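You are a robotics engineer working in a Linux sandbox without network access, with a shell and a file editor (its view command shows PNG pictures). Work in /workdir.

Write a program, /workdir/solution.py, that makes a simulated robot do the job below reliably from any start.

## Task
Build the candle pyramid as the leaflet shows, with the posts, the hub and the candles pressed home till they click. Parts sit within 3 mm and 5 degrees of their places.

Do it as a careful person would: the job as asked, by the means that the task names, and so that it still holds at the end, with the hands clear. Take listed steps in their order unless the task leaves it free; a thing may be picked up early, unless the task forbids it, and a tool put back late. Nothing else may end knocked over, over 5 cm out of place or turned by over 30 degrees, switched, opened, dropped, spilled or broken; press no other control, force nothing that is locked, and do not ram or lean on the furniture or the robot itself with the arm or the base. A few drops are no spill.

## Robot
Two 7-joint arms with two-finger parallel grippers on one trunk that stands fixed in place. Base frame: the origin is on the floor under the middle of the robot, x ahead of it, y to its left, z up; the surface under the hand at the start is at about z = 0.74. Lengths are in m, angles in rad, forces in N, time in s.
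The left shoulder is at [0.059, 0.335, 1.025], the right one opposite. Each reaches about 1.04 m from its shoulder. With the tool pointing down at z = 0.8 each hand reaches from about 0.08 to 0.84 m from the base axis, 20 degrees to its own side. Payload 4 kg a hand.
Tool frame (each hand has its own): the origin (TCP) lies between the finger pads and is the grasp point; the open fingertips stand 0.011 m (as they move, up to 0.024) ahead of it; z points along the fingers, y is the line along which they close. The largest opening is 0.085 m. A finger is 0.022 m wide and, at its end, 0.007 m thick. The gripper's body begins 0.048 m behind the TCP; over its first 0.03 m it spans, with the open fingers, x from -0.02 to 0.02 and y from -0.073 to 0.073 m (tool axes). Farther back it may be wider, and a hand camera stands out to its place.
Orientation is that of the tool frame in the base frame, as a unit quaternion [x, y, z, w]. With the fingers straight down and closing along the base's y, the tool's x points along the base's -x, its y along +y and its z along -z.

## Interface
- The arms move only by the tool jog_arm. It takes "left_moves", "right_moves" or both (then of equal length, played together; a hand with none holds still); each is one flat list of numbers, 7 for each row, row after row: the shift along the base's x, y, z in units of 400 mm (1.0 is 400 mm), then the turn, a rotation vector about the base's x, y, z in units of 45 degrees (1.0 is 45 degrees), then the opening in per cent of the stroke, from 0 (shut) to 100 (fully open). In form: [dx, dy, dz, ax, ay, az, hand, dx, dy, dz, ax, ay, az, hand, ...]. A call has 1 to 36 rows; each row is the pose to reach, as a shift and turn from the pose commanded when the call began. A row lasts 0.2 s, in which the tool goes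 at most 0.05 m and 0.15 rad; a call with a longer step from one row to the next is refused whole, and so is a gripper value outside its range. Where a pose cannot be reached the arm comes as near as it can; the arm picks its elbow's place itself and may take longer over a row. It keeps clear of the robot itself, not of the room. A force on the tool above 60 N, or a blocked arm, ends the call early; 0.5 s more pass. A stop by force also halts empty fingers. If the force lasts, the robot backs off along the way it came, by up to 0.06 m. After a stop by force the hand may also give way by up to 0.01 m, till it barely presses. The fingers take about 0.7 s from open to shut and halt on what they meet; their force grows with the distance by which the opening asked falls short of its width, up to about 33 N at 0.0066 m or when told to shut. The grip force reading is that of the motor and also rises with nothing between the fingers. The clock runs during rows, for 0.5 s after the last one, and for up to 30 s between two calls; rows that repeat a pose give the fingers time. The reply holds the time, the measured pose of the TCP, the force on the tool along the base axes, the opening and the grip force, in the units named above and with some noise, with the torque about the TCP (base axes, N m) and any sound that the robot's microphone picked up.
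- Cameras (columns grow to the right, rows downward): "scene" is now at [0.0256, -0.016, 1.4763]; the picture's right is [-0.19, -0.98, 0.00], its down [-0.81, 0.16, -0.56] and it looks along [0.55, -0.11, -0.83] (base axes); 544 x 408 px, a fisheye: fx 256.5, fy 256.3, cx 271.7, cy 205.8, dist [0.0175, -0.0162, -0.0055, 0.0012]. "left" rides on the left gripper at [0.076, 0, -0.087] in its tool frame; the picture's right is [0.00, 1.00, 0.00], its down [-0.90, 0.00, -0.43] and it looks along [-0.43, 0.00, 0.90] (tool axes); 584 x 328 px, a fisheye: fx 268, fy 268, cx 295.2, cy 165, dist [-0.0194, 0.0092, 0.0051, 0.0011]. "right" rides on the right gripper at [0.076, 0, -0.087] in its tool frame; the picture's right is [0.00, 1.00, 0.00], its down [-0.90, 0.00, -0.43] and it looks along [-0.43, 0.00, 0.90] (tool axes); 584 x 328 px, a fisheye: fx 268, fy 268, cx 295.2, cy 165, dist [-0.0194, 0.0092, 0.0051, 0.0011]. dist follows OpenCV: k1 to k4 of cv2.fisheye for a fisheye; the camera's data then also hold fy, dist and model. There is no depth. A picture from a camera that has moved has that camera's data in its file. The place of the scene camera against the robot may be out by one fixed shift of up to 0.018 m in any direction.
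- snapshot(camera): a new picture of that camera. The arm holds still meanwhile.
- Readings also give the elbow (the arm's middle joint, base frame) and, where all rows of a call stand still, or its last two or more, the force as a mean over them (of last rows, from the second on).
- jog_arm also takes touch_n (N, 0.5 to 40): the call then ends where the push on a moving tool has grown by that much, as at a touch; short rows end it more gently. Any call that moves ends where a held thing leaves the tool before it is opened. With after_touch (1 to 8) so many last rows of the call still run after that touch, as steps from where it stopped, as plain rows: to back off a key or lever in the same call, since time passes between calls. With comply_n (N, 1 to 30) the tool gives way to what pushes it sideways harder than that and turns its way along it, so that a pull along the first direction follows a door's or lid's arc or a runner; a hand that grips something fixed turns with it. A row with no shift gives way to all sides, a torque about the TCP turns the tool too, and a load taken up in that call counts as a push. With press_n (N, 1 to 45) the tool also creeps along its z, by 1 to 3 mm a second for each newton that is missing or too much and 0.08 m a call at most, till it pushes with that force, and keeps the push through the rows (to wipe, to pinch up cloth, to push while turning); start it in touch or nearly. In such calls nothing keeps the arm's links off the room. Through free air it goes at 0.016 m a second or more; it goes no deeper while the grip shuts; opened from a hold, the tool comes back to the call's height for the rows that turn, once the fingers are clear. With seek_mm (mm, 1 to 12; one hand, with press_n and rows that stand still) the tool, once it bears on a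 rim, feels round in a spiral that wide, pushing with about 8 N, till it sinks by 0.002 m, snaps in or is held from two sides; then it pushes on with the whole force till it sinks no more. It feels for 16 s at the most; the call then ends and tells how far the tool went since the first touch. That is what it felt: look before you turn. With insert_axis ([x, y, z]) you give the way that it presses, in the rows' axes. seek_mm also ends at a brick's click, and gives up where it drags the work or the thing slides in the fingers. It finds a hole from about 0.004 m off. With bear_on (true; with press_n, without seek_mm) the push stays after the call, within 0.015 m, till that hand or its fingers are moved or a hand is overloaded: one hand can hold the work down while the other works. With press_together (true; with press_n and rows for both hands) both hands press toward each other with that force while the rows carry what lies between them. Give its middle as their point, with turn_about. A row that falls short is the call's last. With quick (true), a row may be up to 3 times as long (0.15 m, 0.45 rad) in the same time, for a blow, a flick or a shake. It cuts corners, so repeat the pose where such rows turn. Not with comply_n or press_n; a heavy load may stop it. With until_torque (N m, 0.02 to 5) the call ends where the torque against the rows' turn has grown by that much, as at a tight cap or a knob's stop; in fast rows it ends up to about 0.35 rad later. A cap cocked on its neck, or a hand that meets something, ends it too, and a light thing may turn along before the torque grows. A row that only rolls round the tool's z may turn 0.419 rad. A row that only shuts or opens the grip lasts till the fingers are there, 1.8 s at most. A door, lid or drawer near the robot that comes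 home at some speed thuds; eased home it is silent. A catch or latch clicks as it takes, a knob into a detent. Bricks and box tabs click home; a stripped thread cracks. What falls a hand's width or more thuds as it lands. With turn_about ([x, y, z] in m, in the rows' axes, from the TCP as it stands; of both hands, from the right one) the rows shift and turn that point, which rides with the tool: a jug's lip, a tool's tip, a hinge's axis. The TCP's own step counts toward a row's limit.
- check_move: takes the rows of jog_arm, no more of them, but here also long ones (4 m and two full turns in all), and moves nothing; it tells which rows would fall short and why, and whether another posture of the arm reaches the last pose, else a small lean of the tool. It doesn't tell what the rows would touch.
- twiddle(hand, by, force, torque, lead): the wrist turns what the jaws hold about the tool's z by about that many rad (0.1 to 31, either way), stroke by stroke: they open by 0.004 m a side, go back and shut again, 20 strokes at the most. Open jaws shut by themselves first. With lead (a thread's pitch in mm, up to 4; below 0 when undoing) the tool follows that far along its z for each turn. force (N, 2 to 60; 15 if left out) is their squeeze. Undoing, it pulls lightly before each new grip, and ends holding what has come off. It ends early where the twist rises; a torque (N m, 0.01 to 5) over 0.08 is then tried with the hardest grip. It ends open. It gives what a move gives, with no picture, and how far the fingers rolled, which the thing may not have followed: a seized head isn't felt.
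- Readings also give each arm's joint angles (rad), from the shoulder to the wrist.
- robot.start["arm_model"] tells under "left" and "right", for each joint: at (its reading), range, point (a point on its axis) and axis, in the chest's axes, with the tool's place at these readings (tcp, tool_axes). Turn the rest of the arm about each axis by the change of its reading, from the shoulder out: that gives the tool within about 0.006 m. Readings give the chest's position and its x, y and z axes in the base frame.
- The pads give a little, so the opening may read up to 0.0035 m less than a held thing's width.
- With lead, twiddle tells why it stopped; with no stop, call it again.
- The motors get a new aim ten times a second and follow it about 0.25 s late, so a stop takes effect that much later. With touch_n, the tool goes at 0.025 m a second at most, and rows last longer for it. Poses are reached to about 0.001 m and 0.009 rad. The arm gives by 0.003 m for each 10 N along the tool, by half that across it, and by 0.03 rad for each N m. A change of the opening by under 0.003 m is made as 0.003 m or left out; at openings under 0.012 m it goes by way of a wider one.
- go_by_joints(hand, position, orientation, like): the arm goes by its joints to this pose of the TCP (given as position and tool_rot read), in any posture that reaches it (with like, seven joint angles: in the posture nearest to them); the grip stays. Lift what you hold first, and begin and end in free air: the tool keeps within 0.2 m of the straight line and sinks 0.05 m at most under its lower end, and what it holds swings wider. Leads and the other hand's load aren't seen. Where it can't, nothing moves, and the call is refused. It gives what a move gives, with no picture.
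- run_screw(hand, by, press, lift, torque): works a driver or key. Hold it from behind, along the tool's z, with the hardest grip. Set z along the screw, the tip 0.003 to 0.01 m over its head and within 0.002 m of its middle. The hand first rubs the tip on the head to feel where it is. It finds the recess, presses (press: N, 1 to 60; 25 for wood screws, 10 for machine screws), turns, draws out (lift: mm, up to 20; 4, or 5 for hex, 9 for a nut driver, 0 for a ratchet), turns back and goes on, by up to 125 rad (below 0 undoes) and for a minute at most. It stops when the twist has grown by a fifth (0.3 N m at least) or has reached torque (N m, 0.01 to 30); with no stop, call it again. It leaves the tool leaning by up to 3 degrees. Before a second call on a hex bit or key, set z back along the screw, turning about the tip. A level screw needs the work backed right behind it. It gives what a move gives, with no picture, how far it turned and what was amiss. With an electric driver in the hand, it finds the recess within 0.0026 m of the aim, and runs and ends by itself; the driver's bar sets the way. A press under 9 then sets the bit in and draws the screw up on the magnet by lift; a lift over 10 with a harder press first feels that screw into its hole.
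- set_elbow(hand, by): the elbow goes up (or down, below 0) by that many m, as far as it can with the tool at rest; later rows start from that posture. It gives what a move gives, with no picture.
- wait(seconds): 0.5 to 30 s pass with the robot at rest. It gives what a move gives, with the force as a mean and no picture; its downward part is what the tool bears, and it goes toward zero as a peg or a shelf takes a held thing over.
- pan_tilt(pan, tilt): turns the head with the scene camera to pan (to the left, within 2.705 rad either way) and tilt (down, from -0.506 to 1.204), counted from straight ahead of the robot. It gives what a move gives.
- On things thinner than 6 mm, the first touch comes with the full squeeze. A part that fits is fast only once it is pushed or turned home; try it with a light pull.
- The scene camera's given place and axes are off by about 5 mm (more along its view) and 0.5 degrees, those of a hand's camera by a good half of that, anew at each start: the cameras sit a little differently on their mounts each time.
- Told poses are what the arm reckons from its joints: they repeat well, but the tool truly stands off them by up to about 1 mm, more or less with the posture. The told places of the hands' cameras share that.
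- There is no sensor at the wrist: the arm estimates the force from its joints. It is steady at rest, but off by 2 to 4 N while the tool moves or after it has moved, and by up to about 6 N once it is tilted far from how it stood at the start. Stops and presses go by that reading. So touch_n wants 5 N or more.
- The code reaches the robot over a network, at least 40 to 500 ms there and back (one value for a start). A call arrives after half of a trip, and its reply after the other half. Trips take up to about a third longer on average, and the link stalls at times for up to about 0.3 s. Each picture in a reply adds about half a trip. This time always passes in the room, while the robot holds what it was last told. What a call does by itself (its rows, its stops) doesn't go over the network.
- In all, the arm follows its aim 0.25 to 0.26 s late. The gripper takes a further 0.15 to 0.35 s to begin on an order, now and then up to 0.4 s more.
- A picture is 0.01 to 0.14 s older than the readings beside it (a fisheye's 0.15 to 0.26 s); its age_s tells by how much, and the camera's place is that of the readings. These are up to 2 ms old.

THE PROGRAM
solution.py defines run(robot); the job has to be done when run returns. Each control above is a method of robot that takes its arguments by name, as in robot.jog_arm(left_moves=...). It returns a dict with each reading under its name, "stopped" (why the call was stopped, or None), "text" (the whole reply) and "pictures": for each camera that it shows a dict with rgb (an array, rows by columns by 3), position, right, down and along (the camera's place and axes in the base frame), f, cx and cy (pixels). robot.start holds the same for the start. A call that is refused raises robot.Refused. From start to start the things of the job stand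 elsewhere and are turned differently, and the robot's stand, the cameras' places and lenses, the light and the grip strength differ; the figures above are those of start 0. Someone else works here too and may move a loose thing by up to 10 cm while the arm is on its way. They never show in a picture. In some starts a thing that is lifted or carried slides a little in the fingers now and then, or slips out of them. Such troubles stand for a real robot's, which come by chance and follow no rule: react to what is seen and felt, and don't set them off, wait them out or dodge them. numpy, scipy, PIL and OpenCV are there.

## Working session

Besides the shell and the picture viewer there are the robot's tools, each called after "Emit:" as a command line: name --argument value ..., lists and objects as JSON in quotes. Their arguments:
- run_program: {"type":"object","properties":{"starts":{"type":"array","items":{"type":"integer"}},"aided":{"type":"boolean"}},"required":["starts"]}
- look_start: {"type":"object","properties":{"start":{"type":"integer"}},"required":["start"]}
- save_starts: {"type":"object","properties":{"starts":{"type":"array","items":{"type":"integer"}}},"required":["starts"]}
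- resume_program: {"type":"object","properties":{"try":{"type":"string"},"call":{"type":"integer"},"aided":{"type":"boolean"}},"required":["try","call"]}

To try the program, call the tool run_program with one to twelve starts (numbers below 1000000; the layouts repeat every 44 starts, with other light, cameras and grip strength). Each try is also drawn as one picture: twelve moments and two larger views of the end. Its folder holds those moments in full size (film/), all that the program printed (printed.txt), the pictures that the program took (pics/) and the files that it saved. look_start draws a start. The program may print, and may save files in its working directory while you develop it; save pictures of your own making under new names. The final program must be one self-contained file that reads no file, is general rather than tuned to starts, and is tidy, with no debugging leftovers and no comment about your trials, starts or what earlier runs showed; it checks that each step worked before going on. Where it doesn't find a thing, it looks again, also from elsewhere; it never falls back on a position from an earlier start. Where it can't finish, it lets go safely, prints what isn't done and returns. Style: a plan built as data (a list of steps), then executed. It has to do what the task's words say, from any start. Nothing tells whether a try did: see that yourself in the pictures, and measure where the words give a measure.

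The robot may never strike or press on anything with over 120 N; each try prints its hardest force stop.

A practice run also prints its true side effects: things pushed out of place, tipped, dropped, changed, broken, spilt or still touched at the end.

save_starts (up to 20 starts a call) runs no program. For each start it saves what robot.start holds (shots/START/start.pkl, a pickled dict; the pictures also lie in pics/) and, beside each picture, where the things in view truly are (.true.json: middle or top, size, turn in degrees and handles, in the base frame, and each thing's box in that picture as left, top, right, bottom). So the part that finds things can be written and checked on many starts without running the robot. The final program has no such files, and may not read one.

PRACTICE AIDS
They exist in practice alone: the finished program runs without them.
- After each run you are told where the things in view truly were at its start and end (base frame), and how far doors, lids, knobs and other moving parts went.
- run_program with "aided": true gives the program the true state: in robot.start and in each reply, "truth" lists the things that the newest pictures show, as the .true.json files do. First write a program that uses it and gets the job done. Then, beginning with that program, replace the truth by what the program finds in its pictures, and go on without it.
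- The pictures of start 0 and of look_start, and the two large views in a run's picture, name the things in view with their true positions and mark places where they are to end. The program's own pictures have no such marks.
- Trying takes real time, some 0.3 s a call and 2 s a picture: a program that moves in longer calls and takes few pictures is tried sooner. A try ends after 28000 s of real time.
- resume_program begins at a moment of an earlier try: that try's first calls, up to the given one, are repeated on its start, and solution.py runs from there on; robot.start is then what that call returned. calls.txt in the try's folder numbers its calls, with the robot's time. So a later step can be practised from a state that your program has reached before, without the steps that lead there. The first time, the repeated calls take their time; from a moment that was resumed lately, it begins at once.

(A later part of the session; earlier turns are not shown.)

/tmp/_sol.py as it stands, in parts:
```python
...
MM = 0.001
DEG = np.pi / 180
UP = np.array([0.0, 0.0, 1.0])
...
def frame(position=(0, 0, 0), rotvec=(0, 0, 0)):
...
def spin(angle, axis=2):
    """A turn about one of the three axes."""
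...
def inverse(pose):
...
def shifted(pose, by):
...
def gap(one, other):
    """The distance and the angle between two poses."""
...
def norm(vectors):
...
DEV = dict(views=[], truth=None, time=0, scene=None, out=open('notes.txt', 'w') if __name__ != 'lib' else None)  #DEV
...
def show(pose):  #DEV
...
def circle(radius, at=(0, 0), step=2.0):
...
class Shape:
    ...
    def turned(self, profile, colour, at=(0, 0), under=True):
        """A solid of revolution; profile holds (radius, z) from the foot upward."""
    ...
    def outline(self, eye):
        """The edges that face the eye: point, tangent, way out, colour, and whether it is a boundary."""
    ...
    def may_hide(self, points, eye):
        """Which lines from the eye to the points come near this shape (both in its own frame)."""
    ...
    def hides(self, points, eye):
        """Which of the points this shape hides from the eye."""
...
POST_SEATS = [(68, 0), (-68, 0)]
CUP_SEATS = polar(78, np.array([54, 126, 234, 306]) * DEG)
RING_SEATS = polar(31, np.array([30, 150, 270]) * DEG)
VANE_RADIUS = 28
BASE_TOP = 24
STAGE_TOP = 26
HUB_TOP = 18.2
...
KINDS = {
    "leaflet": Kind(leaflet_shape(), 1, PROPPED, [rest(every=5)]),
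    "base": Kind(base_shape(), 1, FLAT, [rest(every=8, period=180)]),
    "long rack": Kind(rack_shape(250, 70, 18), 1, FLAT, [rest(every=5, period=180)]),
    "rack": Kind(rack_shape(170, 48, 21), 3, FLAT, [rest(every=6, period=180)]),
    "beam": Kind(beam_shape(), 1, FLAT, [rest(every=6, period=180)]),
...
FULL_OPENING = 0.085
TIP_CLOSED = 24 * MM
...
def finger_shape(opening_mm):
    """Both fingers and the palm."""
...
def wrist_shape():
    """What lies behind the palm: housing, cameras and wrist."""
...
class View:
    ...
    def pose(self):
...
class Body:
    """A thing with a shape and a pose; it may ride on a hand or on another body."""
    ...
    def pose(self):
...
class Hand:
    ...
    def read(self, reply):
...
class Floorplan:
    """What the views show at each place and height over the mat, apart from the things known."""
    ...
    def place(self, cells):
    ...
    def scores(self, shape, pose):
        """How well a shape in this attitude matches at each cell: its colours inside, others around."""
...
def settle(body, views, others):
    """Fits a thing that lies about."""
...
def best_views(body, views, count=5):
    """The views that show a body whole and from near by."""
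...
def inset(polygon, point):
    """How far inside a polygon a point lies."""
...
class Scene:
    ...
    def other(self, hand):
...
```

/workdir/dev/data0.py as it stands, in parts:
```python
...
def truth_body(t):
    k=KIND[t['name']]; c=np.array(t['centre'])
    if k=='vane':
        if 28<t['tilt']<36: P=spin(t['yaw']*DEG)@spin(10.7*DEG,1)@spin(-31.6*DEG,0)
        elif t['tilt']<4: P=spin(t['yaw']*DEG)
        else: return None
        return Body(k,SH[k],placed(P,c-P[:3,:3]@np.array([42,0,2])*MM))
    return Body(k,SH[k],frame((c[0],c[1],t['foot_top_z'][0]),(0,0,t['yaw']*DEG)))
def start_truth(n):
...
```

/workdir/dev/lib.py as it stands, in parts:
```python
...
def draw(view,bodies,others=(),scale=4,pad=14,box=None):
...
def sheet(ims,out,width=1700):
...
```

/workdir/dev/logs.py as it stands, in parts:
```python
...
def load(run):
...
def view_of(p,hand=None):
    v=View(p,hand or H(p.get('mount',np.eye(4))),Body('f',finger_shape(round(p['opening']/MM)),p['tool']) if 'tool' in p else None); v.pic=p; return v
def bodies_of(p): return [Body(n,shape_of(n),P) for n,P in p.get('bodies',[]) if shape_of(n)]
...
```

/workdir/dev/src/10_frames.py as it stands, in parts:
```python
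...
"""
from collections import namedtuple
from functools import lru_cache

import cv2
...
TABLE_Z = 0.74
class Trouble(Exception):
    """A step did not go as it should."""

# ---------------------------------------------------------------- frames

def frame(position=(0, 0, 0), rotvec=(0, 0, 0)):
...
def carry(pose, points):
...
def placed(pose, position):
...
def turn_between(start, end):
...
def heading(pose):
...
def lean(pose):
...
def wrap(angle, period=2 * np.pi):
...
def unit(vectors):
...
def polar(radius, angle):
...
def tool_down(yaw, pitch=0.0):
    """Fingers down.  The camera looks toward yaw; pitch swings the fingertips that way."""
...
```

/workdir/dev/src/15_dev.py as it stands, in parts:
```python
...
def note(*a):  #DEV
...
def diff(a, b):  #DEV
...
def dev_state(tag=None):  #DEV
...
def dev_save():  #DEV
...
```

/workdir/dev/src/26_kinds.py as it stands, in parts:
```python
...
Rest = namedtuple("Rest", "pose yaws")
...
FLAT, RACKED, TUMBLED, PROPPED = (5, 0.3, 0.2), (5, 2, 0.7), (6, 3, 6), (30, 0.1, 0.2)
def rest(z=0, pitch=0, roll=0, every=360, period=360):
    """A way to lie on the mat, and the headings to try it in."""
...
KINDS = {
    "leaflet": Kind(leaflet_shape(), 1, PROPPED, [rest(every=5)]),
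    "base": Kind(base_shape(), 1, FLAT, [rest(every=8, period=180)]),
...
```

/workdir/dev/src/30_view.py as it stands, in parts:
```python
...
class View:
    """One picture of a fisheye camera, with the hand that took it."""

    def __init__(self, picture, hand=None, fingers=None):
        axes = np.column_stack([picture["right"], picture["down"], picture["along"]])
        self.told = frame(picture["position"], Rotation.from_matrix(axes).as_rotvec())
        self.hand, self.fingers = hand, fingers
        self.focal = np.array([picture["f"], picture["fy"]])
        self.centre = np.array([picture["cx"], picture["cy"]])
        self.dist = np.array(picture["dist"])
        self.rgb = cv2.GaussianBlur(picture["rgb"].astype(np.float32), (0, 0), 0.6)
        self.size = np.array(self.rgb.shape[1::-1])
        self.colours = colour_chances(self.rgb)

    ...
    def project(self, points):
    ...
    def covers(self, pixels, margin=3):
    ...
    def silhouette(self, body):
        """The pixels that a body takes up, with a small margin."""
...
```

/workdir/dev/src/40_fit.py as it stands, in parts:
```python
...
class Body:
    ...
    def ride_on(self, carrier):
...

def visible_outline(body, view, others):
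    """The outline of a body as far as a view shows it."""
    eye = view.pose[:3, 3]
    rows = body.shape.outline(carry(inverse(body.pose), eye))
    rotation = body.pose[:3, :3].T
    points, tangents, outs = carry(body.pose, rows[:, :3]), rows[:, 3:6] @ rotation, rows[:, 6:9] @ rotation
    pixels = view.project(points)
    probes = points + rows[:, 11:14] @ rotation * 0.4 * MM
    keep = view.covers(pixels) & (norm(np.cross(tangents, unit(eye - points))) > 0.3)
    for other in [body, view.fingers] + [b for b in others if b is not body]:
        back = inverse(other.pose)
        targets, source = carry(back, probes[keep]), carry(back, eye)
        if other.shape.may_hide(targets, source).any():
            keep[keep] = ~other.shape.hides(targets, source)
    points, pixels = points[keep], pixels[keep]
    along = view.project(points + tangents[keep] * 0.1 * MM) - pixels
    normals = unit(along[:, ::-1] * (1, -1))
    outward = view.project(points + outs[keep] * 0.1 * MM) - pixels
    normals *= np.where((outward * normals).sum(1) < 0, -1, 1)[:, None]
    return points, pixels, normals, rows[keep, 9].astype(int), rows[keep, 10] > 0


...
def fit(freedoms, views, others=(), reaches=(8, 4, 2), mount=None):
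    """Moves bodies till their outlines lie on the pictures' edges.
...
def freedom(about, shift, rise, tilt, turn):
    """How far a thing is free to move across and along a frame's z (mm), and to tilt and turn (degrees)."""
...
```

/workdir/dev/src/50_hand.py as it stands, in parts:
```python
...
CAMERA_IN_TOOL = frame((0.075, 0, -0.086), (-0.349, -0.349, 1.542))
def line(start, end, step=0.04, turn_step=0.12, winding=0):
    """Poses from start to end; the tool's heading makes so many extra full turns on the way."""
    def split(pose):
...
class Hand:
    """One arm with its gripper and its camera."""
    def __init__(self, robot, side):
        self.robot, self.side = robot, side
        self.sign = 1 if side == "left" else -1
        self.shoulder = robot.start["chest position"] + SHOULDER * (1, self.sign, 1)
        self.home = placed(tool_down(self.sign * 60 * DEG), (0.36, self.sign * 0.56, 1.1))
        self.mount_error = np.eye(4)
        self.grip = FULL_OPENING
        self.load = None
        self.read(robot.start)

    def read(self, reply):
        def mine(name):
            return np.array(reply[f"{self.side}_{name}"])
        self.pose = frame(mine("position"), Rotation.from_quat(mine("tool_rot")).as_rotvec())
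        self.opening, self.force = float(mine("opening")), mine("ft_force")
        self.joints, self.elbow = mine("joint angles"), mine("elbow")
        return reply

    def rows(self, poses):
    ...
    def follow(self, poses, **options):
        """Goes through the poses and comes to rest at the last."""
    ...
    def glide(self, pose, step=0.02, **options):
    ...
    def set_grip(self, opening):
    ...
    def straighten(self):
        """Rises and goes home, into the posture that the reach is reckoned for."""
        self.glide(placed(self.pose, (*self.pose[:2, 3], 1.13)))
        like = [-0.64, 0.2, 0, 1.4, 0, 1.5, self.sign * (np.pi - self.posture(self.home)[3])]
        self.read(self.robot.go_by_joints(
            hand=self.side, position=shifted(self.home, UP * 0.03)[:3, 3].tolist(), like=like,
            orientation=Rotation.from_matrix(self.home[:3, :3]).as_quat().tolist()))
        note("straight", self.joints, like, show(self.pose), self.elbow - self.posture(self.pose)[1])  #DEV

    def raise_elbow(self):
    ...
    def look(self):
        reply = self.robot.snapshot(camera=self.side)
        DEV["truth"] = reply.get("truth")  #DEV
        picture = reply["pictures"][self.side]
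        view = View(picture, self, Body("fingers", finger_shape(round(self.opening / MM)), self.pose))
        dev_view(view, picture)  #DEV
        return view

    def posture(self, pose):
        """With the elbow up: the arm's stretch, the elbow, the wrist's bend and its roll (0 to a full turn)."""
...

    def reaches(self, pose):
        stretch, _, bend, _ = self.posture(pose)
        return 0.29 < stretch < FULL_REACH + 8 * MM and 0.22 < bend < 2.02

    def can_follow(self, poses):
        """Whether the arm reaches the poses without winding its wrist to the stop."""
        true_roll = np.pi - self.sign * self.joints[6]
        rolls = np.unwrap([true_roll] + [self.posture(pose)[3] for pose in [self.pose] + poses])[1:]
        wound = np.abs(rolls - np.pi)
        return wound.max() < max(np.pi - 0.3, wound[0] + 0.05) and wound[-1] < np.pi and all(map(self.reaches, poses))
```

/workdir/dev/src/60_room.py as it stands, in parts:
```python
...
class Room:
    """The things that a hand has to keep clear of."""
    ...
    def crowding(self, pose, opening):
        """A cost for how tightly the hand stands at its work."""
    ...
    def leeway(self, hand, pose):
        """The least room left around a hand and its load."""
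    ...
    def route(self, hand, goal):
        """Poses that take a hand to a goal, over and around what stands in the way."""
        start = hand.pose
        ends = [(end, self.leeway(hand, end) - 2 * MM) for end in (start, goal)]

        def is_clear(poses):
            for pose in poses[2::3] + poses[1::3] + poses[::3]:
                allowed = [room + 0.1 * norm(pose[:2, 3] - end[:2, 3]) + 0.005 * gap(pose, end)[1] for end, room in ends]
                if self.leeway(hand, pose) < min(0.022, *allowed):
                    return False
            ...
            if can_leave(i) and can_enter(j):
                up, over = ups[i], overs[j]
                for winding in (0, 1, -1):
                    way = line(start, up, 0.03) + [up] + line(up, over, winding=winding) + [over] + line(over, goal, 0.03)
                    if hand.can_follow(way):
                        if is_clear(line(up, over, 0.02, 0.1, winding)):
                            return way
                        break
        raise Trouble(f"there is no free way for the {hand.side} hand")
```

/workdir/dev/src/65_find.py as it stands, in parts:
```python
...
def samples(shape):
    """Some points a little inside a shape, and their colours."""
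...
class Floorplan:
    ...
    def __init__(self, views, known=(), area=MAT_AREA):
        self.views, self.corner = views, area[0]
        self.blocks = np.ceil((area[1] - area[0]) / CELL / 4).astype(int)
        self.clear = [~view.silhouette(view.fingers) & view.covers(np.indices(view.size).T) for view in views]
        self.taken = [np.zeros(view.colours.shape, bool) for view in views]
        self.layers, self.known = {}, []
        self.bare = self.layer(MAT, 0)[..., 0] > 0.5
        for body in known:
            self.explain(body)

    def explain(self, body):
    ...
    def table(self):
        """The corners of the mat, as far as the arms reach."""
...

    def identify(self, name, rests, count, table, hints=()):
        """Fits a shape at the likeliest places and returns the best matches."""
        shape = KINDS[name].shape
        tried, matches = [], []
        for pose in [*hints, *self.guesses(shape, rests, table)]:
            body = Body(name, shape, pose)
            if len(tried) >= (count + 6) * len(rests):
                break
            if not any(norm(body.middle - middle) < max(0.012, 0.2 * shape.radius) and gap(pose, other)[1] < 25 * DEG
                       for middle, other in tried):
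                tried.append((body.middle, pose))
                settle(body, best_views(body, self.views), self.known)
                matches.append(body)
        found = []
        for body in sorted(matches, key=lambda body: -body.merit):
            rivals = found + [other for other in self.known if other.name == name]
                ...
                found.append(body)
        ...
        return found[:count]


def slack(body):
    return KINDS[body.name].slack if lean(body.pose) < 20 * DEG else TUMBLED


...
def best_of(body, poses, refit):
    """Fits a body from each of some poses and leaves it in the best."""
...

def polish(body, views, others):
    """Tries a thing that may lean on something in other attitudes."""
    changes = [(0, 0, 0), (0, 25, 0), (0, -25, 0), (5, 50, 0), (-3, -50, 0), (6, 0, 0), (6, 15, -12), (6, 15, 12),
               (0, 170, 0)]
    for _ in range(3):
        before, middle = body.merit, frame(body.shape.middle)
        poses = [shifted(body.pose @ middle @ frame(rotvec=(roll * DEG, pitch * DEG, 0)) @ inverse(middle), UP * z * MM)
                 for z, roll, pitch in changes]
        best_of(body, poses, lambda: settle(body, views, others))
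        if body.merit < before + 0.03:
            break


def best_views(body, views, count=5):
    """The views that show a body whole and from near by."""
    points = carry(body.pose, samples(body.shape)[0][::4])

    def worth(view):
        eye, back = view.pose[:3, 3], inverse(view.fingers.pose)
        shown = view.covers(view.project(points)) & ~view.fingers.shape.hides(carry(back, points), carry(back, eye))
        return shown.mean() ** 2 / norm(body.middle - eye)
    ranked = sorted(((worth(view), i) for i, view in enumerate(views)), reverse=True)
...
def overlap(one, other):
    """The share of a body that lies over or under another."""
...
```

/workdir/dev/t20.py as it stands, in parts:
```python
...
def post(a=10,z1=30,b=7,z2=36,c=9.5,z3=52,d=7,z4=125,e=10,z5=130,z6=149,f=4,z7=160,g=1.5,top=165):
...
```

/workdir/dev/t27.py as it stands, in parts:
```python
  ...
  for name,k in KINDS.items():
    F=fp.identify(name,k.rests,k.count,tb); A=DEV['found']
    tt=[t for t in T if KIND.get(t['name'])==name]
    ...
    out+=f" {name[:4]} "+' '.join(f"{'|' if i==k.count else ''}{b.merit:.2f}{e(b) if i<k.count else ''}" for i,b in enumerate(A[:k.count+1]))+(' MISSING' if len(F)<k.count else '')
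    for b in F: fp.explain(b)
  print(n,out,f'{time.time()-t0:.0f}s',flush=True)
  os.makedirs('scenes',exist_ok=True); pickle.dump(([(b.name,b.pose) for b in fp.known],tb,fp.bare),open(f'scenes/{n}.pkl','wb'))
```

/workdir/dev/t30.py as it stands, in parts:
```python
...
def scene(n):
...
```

```bash
cd /workdir/dev; cat > t32.py <<'EOF'
from t30 import *
for n in (5,0,14,19):
    L,V,B,tb=scene(n); V=V[:16]; fp=Floorplan(V,[]); k=KINDS['leaflet']
    print(n,[show(b.pose) for b in B if b.name=='leaflet'],tb.round(2).tolist())
    r=[]
    for yaw in range(0,360,10):
        s=fp.scores(k.shape,spin(yaw*DEG)); i=np.unravel_index(s.argmax(),s.shape); r.append((round(float(s.max()),3),yaw,fp.place(i).round(2).tolist()))
    print(sorted(r,reverse=True)[:4])
n=16; L,V,B,tb=scene(n); V=V[:16]; print(tb.round(2).tolist())
b=Body('vane',KINDS['vane'].shape,frame((.27266,-.29992,.74639))@spin(80.4*DEG)@spin(-5.9*DEG,1)@spin(-75.4*DEG,0)); print(inset(tb,b.pose[:3,3])); W=best_views(b,V); settle(b,W,[]); print(b.merit,len(W))
ims=[draw(v,[b],[],scale=3,pad=25) for v in W]
n=17; L,V,B,tb=scene(n); V=V[:16]; t=[t for t in start_truth(17) if t['name']=='fir tree' and t['centre'][0]>.8][0]; b=Body('tree',KINDS['tree'].shape,frame((*t['centre'][:2],.74))); W=best_views(b,V); settle(b,W,[x for x in B if x.name!='tree']); print(b.merit,b.seen,[show(b.pose) for b in B if b.name in('leaflet','tree')],inset(tb,b.pose[:3,3]))
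ims+=[draw(v,[b],[],scale=3,pad=25) for v in W]; sheet(ims,'/workdir/v/a.png',1500)
EOF
python3 t32.py
```

```text
5 [] [[1.02, 0.41], [1.01, 0.45], [1.01, 0.48], [1.0, 0.48], [0.97, 0.49], [0.48, 0.49], [0.36, 0.48], [0.36, 0.19], [0.36, 0.13], [0.36, -0.7], [0.94, -0.7], [0.95, -0.7], [0.96, -0.68], [0.98, -0.6], [0.99, -0.58], [0.99, -0.56], [1.0, -0.52], [1.0, -0.5], [1.02, 0.26]]
[(0.276, 260, [0.95, -0.17]), (0.255, 240, [1.11, -0.23]), (0.241, 60, [0.96, -0.49]), (0.239, 280, [0.89, -0.14])]
0 ['[ 752.09 -186.7   741.37][-1.16  0.54 -0.03]'] [[1.02, 0.41], [1.01, 0.45], [1.0, 0.5], [1.0, 0.52], [1.0, 0.53], [0.98, 0.54], [0.79, 0.54], [0.77, 0.54], [0.32, 0.54], [0.31, 0.53], [0.31, 0.5], [0.32, -0.7], [0.94, -0.7], [0.95, -0.7], [0.96, -0.68], [0.98, -0.6], [0.99, -0.58], [0.99, -0.56], [1.0, -0.52], [1.0, -0.5], [1.02, 0.26]]
[(0.247, 350, [0.74, -0.15]), (0.233, 10, [0.72, -0.19]), (0.214, 190, [1.0, -0.14]), (0.206, 260, [0.93, -0.16])]
14 ['[ 904.93 -104.14  739.49][11.   -0.19  0.38]'] [[1.02, 0.41], [1.01, 0.45], [1.0, 0.5], [1.0, 0.52], [1.0, 0.54], [0.47, 0.54], [0.46, 0.53], [0.46, -0.7], [0.94, -0.7], [0.95, -0.7], [0.96, -0.68], [0.98, -0.6], [0.99, -0.58], [0.99, -0.56], [1.0, -0.52], [1.0, -0.5], [1.01, -0.45], [1.02, -0.41]]
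[(0.269, 190, [1.19, -0.04]), (0.265, 10, [0.9, -0.1]), (0.242, 350, [0.91, -0.09]), (0.234, 260, [0.96, 0.14])]
19 ['[ 704.97 -115.36  736.93][ 0.5  -1.17 -0.36]'] [[1.0, 0.33], [0.99, 0.49], [0.27, 0.49], [0.26, 0.48], [0.26, -0.7], [0.94, -0.7], [0.95, -0.7], [0.96, -0.68], [0.98, -0.6], [0.99, -0.58], [0.99, -0.56], [1.0, -0.51]]
[(0.328, 350, [0.69, -0.08]), (0.271, 190, [0.95, -0.07]), (0.263, 10, [0.67, -0.12]), (0.261, 170, [0.94, -0.12])]
[[1.0, 0.45], [0.99, 0.56], [0.99, 0.58], [0.98, 0.6], [0.97, 0.63], [0.97, 0.63], [0.95, 0.64], [0.44, 0.64], [0.26, 0.63], [0.26, -0.12], [0.27, -0.61], [0.34, -0.62], [0.96, -0.62], [0.98, -0.61], [0.98, -0.6], [0.99, -0.58], [0.99, -0.56], [1.0, -0.54]]
0.007217776013330084
0.9554986425059568 5
1.1887772665105216 596 ['[ 849.73 -118.77  741.2 ][3.93 0.46 0.45]', '[540.44 253.92 740.02][-0.   -0.02  0.02]', '[875.68 177.41 739.92][ 0.03  0.   -0.03]'] 0.12961244583129883
```

View /workdir/v/a.png

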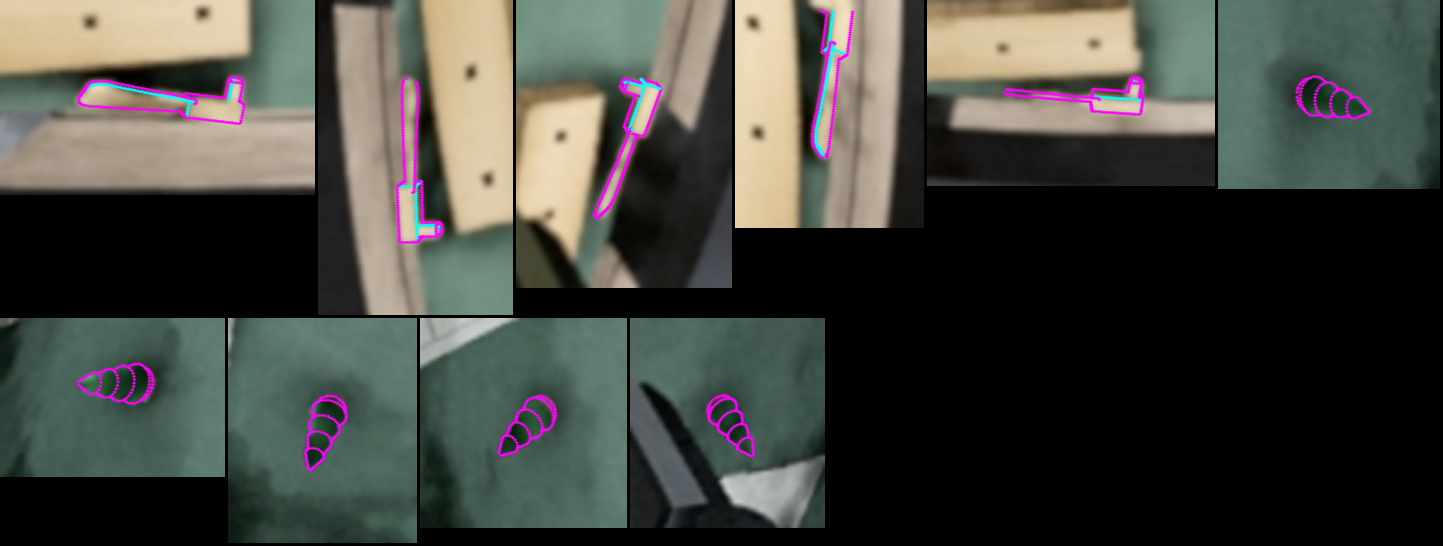

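```bash
cd /workdir/dev; python3 - <<'EOF'
s=open('src/65_find.py').read()
a=s.index('    def identify(self'); b=s.index('def slack(')
s=s[:a]+'''    def matches(self, name, poses, count):
        """Bodies fitted at so many different ones of the poses, the best first."""
        shape = KINDS[name].shape
        tried, bodies = [], []
        for pose in poses:
            body = Body(name, shape, pose)
            if len(tried) < count and not any(norm(body.middle - middle) < max(0.012, 0.2 * shape.radius)
                                              and gap(pose, other)[1] < 25 * DEG for middle, other in tried):
                tried.append((body.middle, pose))
                bodies.append(body)
                settle(body, best_views(body, self.views), self.known)
        return sorted(bodies, key=lambda body: -body.merit)

    def identify(self, name, rests, count, table, hints=()):
        """Up to so many things of a kind that are not known yet; they count as known from then on."""
        found = []
        for least in (0.85, 0.6):
            if len(found) < count:
                guesses = [*hints, *self.guesses(KINDS[name].shape, rests, table)]
                for body in self.matches(name, guesses, (count + 6) * len(rests)):
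                    rivals = [other for other in self.known if other.name == name]
                    if len(found) < count and body.merit > least and all(overlap(body, r) < 0.4 for r in rivals):
                        polish(body, best_views(body, self.views), self.known)
                        self.explain(body)
                        found.append(body)
        return found


'''+s[b:]
a=s.index('def polish('); b=s.index('def best_views')
s=s[:a]+'''def polish(body, views, others):
    """Fits a thing once more; one that may lean on something is also tried in other attitudes."""
    changes = [(0, 0, 0)]
    if slack(body) is TUMBLED:
        changes += [(0, 25, 0), (0, -25, 0), (5, 50, 0), (-3, -50, 0), (6, 0, 0), (6, 15, -12), (6, 15, 12), (0, 170, 0)]
    for _ in range(3):
        before, middle = body.merit, frame(body.shape.middle)
        poses = [shifted(body.pose @ middle @ frame(rotvec=(roll * DEG, pitch * DEG, 0)) @ inverse(middle), UP * z * MM)
                 for z, roll, pitch in changes]
        best_of(body, poses, lambda: settle(body, views, others))
        if body.merit < before + 0.03:
            break


'''+s[b:]
open('src/65_find.py','w').write(s)
s=open('src/26_kinds.py').read()
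s=s.replace('[rest(every=5)])','[Rest(np.eye(4), np.arange(-50, 51, 5) * DEG)])')
open('src/26_kinds.py','w').write(s)
s=open('t27.py').read()
s=s.replace("A=DEV['found']","A=F").replace("  for b in F: fp.explain(b)\n","\n").replace("    \n  print","  print")
open('t27.py','w').write(s)
EOF
tail -5 t27.py; export OMP_NUM_THREADS=1; (python3 t27.py 0 1 3 4 5 11 > /tmp/a1 2>&1 &  python3 t27.py 14 15 16 17 18 19 > /tmp/a2 2>&1; wait); cat /tmp/a1 /tmp/a2 | sed 's/cand.*snow/snow/'
```

```text
        return f"!{d:.0f}" if bad else ''
    out+=f" {name[:4]} "+' '.join(f"{'|' if i==k.count else ''}{b.merit:.2f}{e(b) if i<k.count else ''}" for i,b in enumerate(A[:k.count+1]))+(' MISSING' if len(F)<k.count else '')
  
  print(n,out,f'{time.time()-t0:.0f}s',flush=True)
  os.makedirs('scenes',exist_ok=True); pickle.dump(([(b.name,b.pose) for b in fp.known],tb,fp.bare),open(f'scenes/{n}.pkl','wb'))
0  leaf 1.15 base 1.32 long 1.44 rack 1.07 0.98 0.96 beam 1.59 hub 1.54 spin 1.02 post 0.99 0.94 snow 1.12 tree 1.09 1.05 vane 1.64 1.61 1.60 1.58 1.35 1.33 30s
1  leaf 1.30 base 1.20 long 1.25 rack 1.09 1.05 0.87 beam 1.52 hub 1.51 spin 0.93 post 0.94 0.93 snow 0.99 tree 1.08 0.94 vane 1.71 1.67 1.52 1.44 1.34 1.33 34s
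3  leaf 1.06 base 1.19 long 0.98 rack 1.04 0.85 0.86 beam 1.29 hub 1.43 spin 0.92 post 1.02 0.93 snow 0.99 tree 1.00 0.96 vane 1.59 1.55 1.53 1.52 1.40 1.23 30s
4  leaf 1.23 base 1.26 long 1.36 rack 1.11 1.13 0.93 beam 1.60 hub 1.63 spin 0.98 post 1.06 1.01 snow 1.04 tree 1.14 1.06 vane 1.66 1.61 1.44 1.33 1.32 1.31 28s
5  leaf 1.26 base 1.30 long 1.34 rack 1.20 0.97 0.98 beam 1.57 hub 1.51 spin 1.04 post 1.06 0.91 snow 1.16 tree 1.02 0.92 vane 1.64 1.62 1.61 1.56 1.37 1.26 28s
11  leaf 1.29 base 1.35 long 1.37 rack 1.21 1.05 1.02 beam 1.66 hub 1.68 spin 1.00 post 1.19 1.14 snow 1.13 tree 1.12 1.12 vane 1.72 1.64 1.63 1.56 1.55 1.38 30s
14  leaf 1.35 base 1.34 long 1.24 rack 1.19 1.04 0.96 beam 1.68 hub 1.66 spin 0.93 post 1.31 1.29 snow 1.10 tree 1.08 1.06 vane 1.63 1.62 1.61 1.46 1.32 1.32 29s
15  leaf 1.19 base 1.26 long 1.22 rack 1.14 1.02 1.03 beam 1.45 hub 1.51 spin 0.89 post 1.23 1.16 snow 1.17 tree 0.97 0.84 vane 1.56 1.55 1.48 1.47 1.41 1.40 33s
16  leaf 1.14 base 1.21 long 1.17 rack 1.04 1.02 0.82 beam 1.57 hub 1.58 spin 0.85 post 1.13 0.97 snow 1.04 tree 1.09 1.02 vane 1.59 1.47 1.45 1.33 1.30 0.95 39s
17  leaf 1.42 base 1.34 long 1.43 rack 1.02 0.92 0.85 beam 1.64 hub 1.65 spin 1.20 post 1.08 1.05 snow 1.12 tree 1.09 0.74!11 vane 1.67 1.58 1.50 1.46 1.36 1.18 33s
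18  leaf 1.23 base 1.28 long 1.19 rack 1.02 1.02 0.92 beam 1.55 hub 1.53 spin 0.88 post 1.04 0.92 snow 1.06 tree 1.04 0.82 vane 1.51 1.49 1.41 1.25 1.22 1.20 31s
19  leaf 1.18 base 1.26 long 1.31 rack 1.04 0.82 0.81 beam 1.47 hub 1.59 spin 1.08 post 0.99 1.01 snow 1.01 tree 1.11 1.03 vane 1.71 1.34 1.34 1.33 1.23 1.29 32s
```

```bash
cd /workdir/dev; python3 - <<'EOF'
s=open('src/10_frames.py').read()
s=s.replace('''from collections import namedtuple
from functools import lru_cache
''','''import copy
import heapq
from collections import namedtuple
from functools import lru_cache
from itertools import islice, product
''')
s=s.replace('''# ---------------------------------------------------------------- frames
''','''def ranked(options, surcharge):
    """Yields (cost, item) options by their cost with a surcharge, which is worked out only where it matters."""
    options = list(options)
    heap = sorted((cost, False, i) for i, (cost, _) in enumerate(options))
    while heap and np.isfinite(heap[0][0]):
        cost, final, i = heapq.heappop(heap)
        if final:
            yield cost, options[i][1]
        else:
            heapq.heappush(heap, (cost + surcharge(options[i][1]), True, i))


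def cheapest(options, surcharge):
    return next(ranked(options, surcharge), (np.inf, None))


# ---------------------------------------------------------------- frames
''')
open('src/10_frames.py','w').write(s)

s=open('src/30_view.py').read()
s=s.replace("def __init__(self, picture, hand=None, fingers=None):","def __init__(self, picture, hand, carried):")
s=s.replace('''"""One picture of a fisheye camera, with the hand that took it."""''','''"""One picture of a fisheye camera, with the hand that took it and what that carried in front of it."""''')
s=s.replace("self.hand, self.fingers = hand, fingers","self.hand, self.carried = hand, carried")
open('src/30_view.py','w').write(s)

s=open('src/40_fit.py').read()
a=s.index('def visible_outline'); b=s.index('    points, pixels = points[keep]')
s=s[:a]+'''def in_sight(points, eye, bodies):
    """Which of the points none of the bodies hides from the eye."""
    keep = np.ones(len(points), bool)
    for body in bodies:
        back = inverse(body.pose)
        targets, source = carry(back, points[keep]), carry(back, eye)
        if body.shape.may_hide(targets, source).any():
            keep[keep] = ~body.shape.hides(targets, source)
    return keep


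def visible_outline(body, view, others):
    """The outline of a body as far as a view shows it."""
    eye = view.pose[:3, 3]
    rows = body.shape.outline(carry(inverse(body.pose), eye))
    rotation = body.pose[:3, :3].T
    points, tangents, outs = carry(body.pose, rows[:, :3]), rows[:, 3:6] @ rotation, rows[:, 6:9] @ rotation
    pixels = view.project(points)
    probes = points + rows[:, 11:14] @ rotation * 0.4 * MM
    keep = view.covers(pixels) & (norm(np.cross(tangents, unit(eye - points))) > 0.3)
    keep[keep] = in_sight(probes[keep], eye, [body, *view.carried] + [b for b in others if b is not body])
'''+s[b:]
open('src/40_fit.py','w').write(s)

s=open('src/65_find.py').read()
s=s.replace('''        self.clear = [~view.silhouette(view.fingers) & view.covers(np.indices(view.size).T) for view in views]''','''        self.clear = [view.covers(np.indices(view.size).T) & ~np.any([view.silhouette(b) for b in view.carried], 0)
                      for view in views]''')
s=s.replace('''        eye, back = view.pose[:3, 3], inverse(view.fingers.pose)
        shown = view.covers(view.project(points)) & ~view.fingers.shape.hides(carry(back, points), carry(back, eye))
''','''        eye = view.pose[:3, 3]
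        shown = view.covers(view.project(points)) & in_sight(points, eye, view.carried)
''')
open('src/65_find.py','w').write(s)

s=open('src/15_dev.py').read()
s=s.replace("view.fingers.pose","view.hand.pose")
open('src/15_dev.py','w').write(s)
s=open('logs.py').read()
s=s.replace("Body('f',finger_shape(round(p['opening']/MM)),p['tool']) if 'tool' in p else None","[Body('f',finger_shape(round(p['opening']/MM)),p['tool'])]")
open('logs.py','w').write(s)

s=open('src/50_hand.py').read()
s=s.replace('''        self.load = None
''','''        self.load = None
        self.clicks = 0
''')
s=s.replace('''        self.joints, self.elbow = mine("joint angles"), mine("elbow")
        return reply
''','''        self.roll, self.elbow = np.pi - self.sign * mine("joint angles")[6], mine("elbow")
        heard = reply["text"].partition("heard")[2]
        self.clicks += "snap" in heard or "click" in heard
        return reply

    def imagined(self, pose, opening, load=None):
        """This hand as it would be at another pose."""
        ghost = copy.copy(self)
        ghost.pose, ghost.roll, ghost.load = pose, self.posture(pose)[3], load
        ghost.grip = ghost.opening = opening
        return ghost
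''')
s=s.replace('''        note("straight", self.joints, like, show(self.pose), self.elbow - self.posture(self.pose)[1])  #DEV\n''','')
s=s.replace('''        view = View(picture, self, Body("fingers", finger_shape(round(self.opening / MM)), self.pose))''','''        view = View(picture, self, [Body("fingers", finger_shape(round(self.opening / MM)), self.pose)])''')
s=s.replace('''        true_roll = np.pi - self.sign * self.joints[6]
        rolls = np.unwrap([true_roll] +''','''        rolls = np.unwrap([self.roll] +''')
s=s.replace('''    def reaches(self, pose):''','''    def effort(self, pose, *others):
        """A cost for working at a pose and at others close by."""
        strain = max(map(self.strain, (pose, *others)))
        if strain >= 1:
            return np.inf
        return (4 * strain ** 2 + 0.5 * np.arccos(np.clip(-pose[2, 2], -1, 1)) + norm(pose[:2, 3] - self.shoulder[:2])
                + 0.1 * abs(self.posture(pose)[3] - np.pi))

    def reaches(self, pose):''')
open('src/50_hand.py','w').write(s)

s=open('src/60_room.py').read()
s=s.replace('''        """Poses that take a hand to a goal, over and around what stands in the way."""''','''        """Poses that take a hand to a goal, over and around what stands in the way; None if there are none."""''')
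s=s.replace('''        raise Trouble(f"there is no free way for the {hand.side} hand")''','''        return None''')
open('src/60_room.py','w').write(s)
EOF
cat > src/70_scene.py <<'EOF'
# ---------------------------------------------------------------- the workplace

OVER_ALL = 1.07     # at this height the hands pass over everything
# Where the left hand stands for pictures of the whole mat: x, y, yaw, pitch.  The right hand mirrors it.
SURVEY = [(0.40, 0.40, 35, 10), (0.58, 0.22, 30, 20), (0.56, 0.05, 90, 5), (0.56, 0.33, 90, 0),
          (0.60, 0.30, 180, -5), (0.42, 0.20, 180, 0), (0.56, 0.44, 270, 0), (0.56, 0.12, 270, 0)]
MOUNT_PLAY = np.array([3 * MM] * 3 + [0.3 * DEG] * 3)


def aimed_at(point, yaw, pitch, distance):
    """The tool pose whose camera looks at a point."""
    tool = tool_down(yaw, pitch)
    camera = tool @ CAMERA_IN_TOOL
    return placed(tool, point - camera[:3, 2] * distance - camera[:3, 3])


class Scene:
    """The two hands, and all that is known about the things on the mat."""

    def __init__(self, robot):
        self.hands = [Hand(robot, "left"), Hand(robot, "right")]
        self.bodies = []
        self.table = None
        self.floor = OVER_ALL - 0.05
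        DEV["scene"] = self  #DEV

    def named(self, name):
        return [body for body in self.bodies if body.name == name]

    def without(self, *some):
        return [body for body in self.bodies if body not in some]

    def other(self, hand):
        return self.hands[hand is self.hands[0]]

    def nearer(self, body):
        return min(self.hands, key=lambda hand: norm(body.middle - hand.shoulder))

    def room(self, hand):
        arm = Body("arm", wrist_shape(), self.other(hand).pose)
        return Room(self.without(hand.load) + [arm], self.floor)

    def travel(self, hand, pose):
        way = self.room(hand).route(hand, pose)
        if way is None:
            raise Trouble(f"there is no free way for the {hand.side} hand")
        hand.follow(way)

    def park(self, hand):
        if gap(hand.pose, hand.home)[0] > 0.04:
            self.travel(hand, hand.home)

    def use(self, hand):
        """Clears the air over the table for one hand."""
        self.park(self.other(hand))
        hand.raise_elbow()

    def pictures(self, hand, body, count, distance=0.2, point=None):
        """Views of a body from near by and from different sides."""
        self.use(hand)
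        point = body.middle if point is None else point
        room, others = self.room(hand), self.without(body, hand.load)
        targets = carry(body.pose, samples(body.shape)[0][::3])
        poses = [(10 * extra + abs(pitch - 10) / 40, aimed_at(point, yaw * DEG, pitch * DEG, distance + extra))
                 for yaw, pitch, extra in product(range(0, 360, 20), range(-35, 41, 15), (0, 0.04, 0.1))]
        poses = [(cost + hand.strain(pose), pose) for cost, pose in poses if hand.strain(pose) < 0.9]
        views = []

        def toil(pose):
            alike = max([(pose @ CAMERA_IN_TOOL)[:3, 2] @ view.pose[:3, 2] for view in views], default=0)
            return 10 * max(alike - 0.7, 0) + gap(hand.pose, pose)[0] + 0.2 * abs(hand.posture(pose)[3] - hand.roll)

        def hindrance(pose):
            if room.leeway(hand, pose) < 0.025:
                return np.inf
            return 3 * (1 - in_sight(targets, carry(pose, CAMERA_IN_TOOL[:3, 3]), others).mean())

        for _ in range(count):
            best = islice(ranked([(cost + toil(pose), pose) for cost, pose in poses], hindrance), 6)
            way = next(filter(None, (room.route(hand, pose) for _, pose in best)), None)
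            if way is None:
                raise Trouble(f"the {hand.side} hand cannot get a view of the {body.name}")
            hand.follow(way)
            views.append(hand.look())
        return views

    def survey(self, attempt=0):
        """Pictures of the whole mat from high above; each attempt takes them from other places."""
        views = []
        shift = polar(0.03 * min(attempt, 1), 2.4 * attempt)
        for hand in self.hands:
            self.use(hand)
            hand.grip = FULL_OPENING
            for x, y, yaw, pitch in SURVEY:
                place = (x + shift[0], hand.sign * y + shift[1], OVER_ALL)
                pose = placed(tool_down(hand.sign * yaw * DEG, pitch * DEG), place)
                way = self.room(hand).route(hand, pose)
                if way:
                    hand.follow(way)
                    views.append(hand.look())
        return views

    def calibrate(self, base, views, reaches):
        """Finds how each camera sits on its hand, from views of the base."""
        for hand in self.hands:
            mine = [view for view in views if view.hand is hand]
            fit({base: freedom(frame(base.pose[:3, 3]), 5, 0.01, 0.01, 5)}, mine, self.bodies, reaches, MOUNT_PLAY)
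            note("mount", hand.side, diff(np.eye(4), hand.mount_error), show(base.pose), base.support)  #DEV

    def discover(self):
        """Finds the things on the mat."""
        for hand in self.hands:
            hand.straighten()
        views = []
        for attempt in range(3):
            views += self.survey(attempt)
            plan = Floorplan(views)
            self.table = plan.table()
            rough = plan.matches("base", plan.guesses(KINDS["base"].shape, KINDS["base"].rests, self.table), 4)
            if rough:
                self.calibrate(rough[0], views, (10, 6, 3, 2))
                plan = Floorplan(views)
                found = {name: plan.identify(name, kind.rests, kind.count, self.table) for name, kind in KINDS.items()}
                note("found", {name: [round(b.merit, 2) for b in some] for name, some in found.items()})  #DEV
                if all(len(found[name]) == kind.count for name, kind in KINDS.items() if kind.shape.radius > 0.07):
                    break
        self.bodies = plan.known
        if not self.named("base"):
            raise Trouble("the base is not to be seen")
        self.floor = TABLE_Z
        base = self.named("base")[0]
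        for hand in self.hands[::-1]:
            views += self.pictures(hand, base, 4, 0.21)
        self.calibrate(base, views, (4, 2, 2))

    def examine(self, part):
        """Takes a close look at a loose part; if it is gone, looks around there.  Tells whether it was found."""
        kind, hand = KINDS[part.name], self.nearer(part)
        for distance, radius in ((0.2, 0.03), (0.3, 0.15)):
            views = self.pictures(hand, part, 3, distance)
            centre = part.middle[:2]
            plan = Floorplan(views, self.without(part), centre + np.array([[-1], [1]]) * (radius + 0.12))
            found = plan.identify(part.name, kind.rests + kind.falls, 1, centre + circle(radius + 0.02), [part.pose])
            note("examine", part.name, *[(diff(part.pose, b.pose), round(b.support, 2), round(b.contrast, 2)) for b in found])  #DEV
            if found and found[0].support > 0.55:
                part.pose = found[0].pose
                dev_state("examine " + part.name)  #DEV
                return True
        self.bodies.remove(part)
        return False

    def search(self, name, attempt):
        """Looks all over the mat for the missing parts of a kind."""
        kind = KINDS[name]
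        plan = Floorplan(self.survey(attempt), self.bodies)
        found = plan.identify(name, kind.rests + kind.falls, kind.count - len(self.named(name)), self.table)
        note("search", name, *[(show(b.pose), round(b.merit, 2)) for b in found])  #DEV
        self.bodies += found


EOF
cat > src/75_grips.py <<'EOF'
# ---------------------------------------------------------------- ways to hold the parts

Grip = namedtuple("Grip", "pose width cost")
Hold = namedtuple("Hold", "grips spins")
ROUND = np.arange(24) * 15 * DEG
STAND_OFF = 55 * MM     # the hand comes straight at a part from this far
LIFT = 32 * MM          # and lifts it straight by this much
RELEASE = 8 * MM        # the fingers let go by this much


def grips(pinch, width, depths, pitches, yaws=(0,), roll=0):
    """Tool poses in a part's frame; the fingertips reach so deep past the point that they pinch."""
    return [Grip(frame(np.multiply(pinch, MM)) @ spin(-roll * DEG, 0) @ tool_down(yaw * DEG, pitch * DEG)
                 @ frame(UP * (depth * MM - TIP_CLOSED)), width * MM, 0.25 * (depths[0] - depth) + (pitch / 35) ** 2)
            for depth, pitch, yaw in product(depths, pitches, yaws)]


EITHER_WAY = (0, 12, -12, 24, -24, 36, -36)
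HOLDS = {
    "spindle": Hold(grips((0, 0, 172), 7.6, [20], (0, 15, 30, 45)), ROUND),
    "snowman": Hold(grips((0, 0, 38), 18, [9], (0, 15, 30, 42)), ROUND),
    "tree": Hold(grips((0, 0, 21.2), 20.8, [7, 4], (0, 15, 30, 42)), ROUND),
    "post": Hold(grips((0, 0, 141), 20, [15], (0, 15, 30, 42)), ROUND),
    "beam": Hold(grips((0, 0, 6), 26, [4, 2, 0], EITHER_WAY), (0, np.pi)),
    "candle": Hold(grips((0, 0, 58), 13.8, [14], (0, 15, 30, 42)), ROUND),
    "hub": Hold(grips((0, 0, 27), 15.2, [7, 5, 3, 1], (0, 12, 24, 36)), ROUND),
    "vane": Hold(grips((11, 0, 6.5), 11.8, [4, 2, 0], EITHER_WAY, (0, 180)), (0,)),
}


def attitude(pitch, roll):
    return spin(pitch * DEG, 1) @ spin(roll * DEG, 0)


# For a part that cannot go straight to its seat: other grips, each with the attitude to lay it down in.
# A vane on its side or back is rolled on by one face at a time.
DETOURS = {
    "beam": [(HOLDS["beam"], np.eye(4))],
    "hub": [(HOLDS["hub"], np.eye(4))],
    "vane": [(Hold(grips((11, 0, 6.5), 11.8, [4, 2, 0, -2], EITHER_WAY, (0, 180))
                   + grips((-1, 0, 6.5), 11.8, [3, 1, -1], EITHER_WAY, (0, 180)), (0,)), attitude(11, -25))]
    + [(Hold(grips((x, 0, 5.9), 11.8, [4, 2, 0], (0, 15, -15), (0, 180), roll), (0,)), attitude(5, roll + 58))
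       for x, roll in ((17, 270), (11, 180), (17, 90))],
}


# ---------------------------------------------------------------- choosing a move

# The hand takes the part with the tool at grasp (in the part's frame) and brings it to goal.
Move = namedtuple("Move", "cost hand part grasp width opening goal")


def backed(pose, distance=STAND_OFF):
    return pose @ frame(-UP * distance)


def pick_cost(room, pose, width):
    """The cost of the room at a grasp, and the opening to come in with."""
    return cheapest([(cost, width + extra * MM) for cost, extra in ((0, 22), (0.4, 14), (1.2, 8), (2.5, 5))],
                    lambda opening: max(room.crowding(backed(pose, back), opening) for back in (0, 0.012, 0.03, 0.05)))


def best_move(scene, parts, hold, goals, hover, failed=()):
    """The easiest way to bring one of the parts down on one of the goals; None if there is none."""
    whole = Room(scene.bodies, TABLE_Z)
    rooms = {part: Room(scene.without(part), TABLE_Z) for part in parts}

    @lru_cache(maxsize=None)
    def setting(hand, i):
        grip = hold.grips[i]
        poses = [goal @ spin(angle) @ grip.pose for goal in goals for angle in hold.spins]
        return cheapest([(hand.effort(pose, shifted(pose, UP * hover)), pose) for pose in poses],
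                        lambda pose: max(whole.crowding(shifted(pose, UP * rise), grip.width + RELEASE)
                                         for rise in np.linspace(0, hover, 4)))

    @lru_cache(maxsize=None)
    def taking(hand, i, part):
        grip = hold.grips[i]
        poses = [part.pose @ spin(angle) @ grip.pose for angle in hold.spins]
        return cheapest([(hand.effort(pose, backed(pose), shifted(pose, UP * LIFT)), pose) for pose in poses],
                        lambda pose: pick_cost(rooms[part], pose, grip.width)[0])

    def surcharge(option):
        cost = taking(*option)[0]
        return cost + setting(*option[:2])[0] if np.isfinite(cost) else cost

    options = [(grip.cost + failed.count((hand, i)) * 3, (hand, i, part))
               for hand, part in product(scene.hands, parts) for i, grip in enumerate(hold.grips)]
    for cost, (hand, i, part) in islice(ranked(options, surcharge), 8):
        start, end, width = taking(hand, i, part)[1], setting(hand, i)[1], hold.grips[i].width
        grasp, opening = inverse(part.pose) @ start, pick_cost(rooms[part], start, width)[1]
        laden = hand.imagined(shifted(start, UP * LIFT), width, Body(part.name, part.shape, inverse(grasp)))
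        if (whole.route(hand.imagined(hand.home, opening), backed(start))
                and rooms[part].route(laden, shifted(end, UP * hover))):
            return Move(cost, hand, part, grasp, width, opening, end @ inverse(grasp))
    return None


def free_places(scene, part, lying):
    """Poses of a part in that attitude, just over the mat and well away from the rest."""
    others = cKDTree(np.vstack([body.points()[:, :2] for body in scene.without(part)]))
    places = [place for place in product(np.arange(0.3, 0.8, 0.025), np.arange(-0.5, 0.5, 0.025))
              if inset(scene.table, place) > part.shape.radius + 0.03]
    room = others.query(places)[0] - part.shape.radius
    scores = 5 * np.minimum(room, 0.06) - norm(np.subtract(places, (0.42, 0)))
    chosen = []
    for i in np.argsort(-scores):
        if room[i] > 0.02 and len(chosen) < 4 and all(norm(np.subtract(places[i], p)) > 0.09 for p in chosen):
            chosen.append(places[i])
    height = TABLE_Z + 0.5 * MM - carry(lying, part.shape.skin)[:, 2].min()
    centre = carry(lying, part.shape.middle) * (1, 1, 0)
    return [frame((*place, height)) @ spin(yaw) @ shifted(lying, -centre) for place in chosen for yaw in ROUND[::2]]


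def best_detour(scene, parts):
    """The easiest way to lay one of the parts down where it can be taken better."""
    moves = []
    for i, (hold, lying) in enumerate(DETOURS.get(parts[0].name, [])):
        goals = [shifted(place, UP * 7 * MM * (i > 0)) for place in free_places(scene, parts[0], lying)]
        moves.append(best_move(scene, parts, hold, goals, LIFT))
    return min(filter(None, moves), key=lambda move: move.cost, default=None)


def swung(rotor, angle):
    """The motion of a rotor's turn."""
    return rotor.pose @ spin(angle) @ inverse(rotor.pose)


def best_turn(scene, rotor, angle):
    """The easiest way to turn the spindle or the hub, by itself or by a vane; None if there is none."""
    handles = [rotor] + [body for body in scene.named("vane") if body.carrier is rotor]
    rooms = {handle: Room(scene.without(handle), TABLE_Z) for handle in handles}
    swings = [swung(rotor, part) for part in np.linspace(0, angle, 4)]
    options = []
    for hand, handle in product(scene.hands, handles):
        for grip, twist in product(*HOLDS[handle.name]):
            start = handle.pose @ spin(twist) @ grip.pose
            if hand.strain(start) < 1:
                arc = [swing @ start for swing in swings]
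                if np.ptp([hand.posture(pose)[3] for pose in arc]) < np.pi:
                    cost = grip.cost + hand.effort(*arc, backed(arc[0]), backed(arc[-1]))
                    options.append((cost, (hand, handle, start, grip.width)))
    cost, best = cheapest(options, lambda option: pick_cost(rooms[option[1]], *option[2:])[0])
    if best is None:
        return None
    hand, handle, start, width = best
    return Move(cost, hand, handle, inverse(handle.pose) @ start, width, pick_cost(rooms[handle], start, width)[1],
                swings[-1] @ handle.pose)


EOF
cat > src/80_work.py <<'EOF'
# ---------------------------------------------------------------- handling

HOVER = 20 * MM         # a part waits this far over the mouth of its seat
# How far a thing that is in place may be off: sideways, in height (both mm), in tilt and in heading (degrees).
FOOTING = {"base": (1.5, 0.2, 0.05, 1), "spindle": (0.5, 0.5, 1.5, 5), "hub": (1.5, 1, 0.7, 8), "post": (0.5, 0.3, 0.5, 0.1)}
# The parts that turn, and the angle after which they look the same.
ROTORS = {"spindle": 120 * DEG, "hub": 60 * DEG}
# Where to try next when a part misses its seat, along the tool's x and y (mm).
NUDGES = [(0, 0), (0, 0), (1.8, 0), (-1.8, 0), (0, 1.5), (0, -1.5), (3.5, 0), (-3.5, 0)]


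def close_on(scene, move):
    """Goes in from the stand-off and shuts the fingers on the part."""
    hand, goal = move.hand, move.part.pose @ move.grasp
    hand.glide(backed(goal, 0.04))
    hand.play(line(hand.pose, goal, 0.005) + [goal] * 2, touch_n=9)
    if gap(hand.pose, goal)[0] < 4 * MM:
        hand.set_grip(0)
        note("closed", move.part.name, hand.opening * 1000, "of", move.width * 1000)  #DEV
        if -4 * MM < hand.opening - move.width < 2.5 * MM:
            return
    let_go(scene, hand, move.opening)
    raise Trouble(f"the fingers missed the {move.part.name}")


def let_go(scene, hand, opening):
    """Opens the fingers and draws them back."""
    if hand.load:
        hand.load.ride_on(None)
    hand.load = None
    hand.set_grip(opening)
    room = scene.room(hand)
    away = max((backed(hand.pose, 0.04), shifted(hand.pose, UP * 0.04)),
               key=lambda pose: room.leeway(hand, pose) - (not hand.reaches(pose)))
    hand.play(line(hand.pose, away, 0.015) + [away] * 2)


def take(scene, move):
    """Picks a part up.  Tells whether it was where it was thought to be."""
    hand, part, before = move.hand, move.part, move.part.pose
    scene.use(hand)
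    hand.grip = move.opening
    scene.travel(hand, backed(before @ move.grasp))
    views = [hand.look()]
    play = (2, 0.5, 2, 3) if slack(part) is TUMBLED else (4, 0.3, slack(part)[2], 3)
    fit({part: freedom(frame(part.middle), *play)}, views, scene.bodies, (8, 5, 3, 2))
    report("pre", part, before)  #DEV
    if part.support < 0.5 or norm(part.middle - carry(before, part.shape.middle)) > 5 * MM:
        part.pose = before
        return False
    close_on(scene, move)
    error = inverse(hand.pose) @ part.pose @ move.grasp
    part.ride_on(hand)
    part.local = frame(error[:3, 3] * (1, 0, 1), turn_between(np.eye(4), error) * (0, 1, 0)) @ inverse(move.grasp)
    hand.load = part
    hand.glide(shifted(hand.pose, UP * LIFT), 0.01)
    return True


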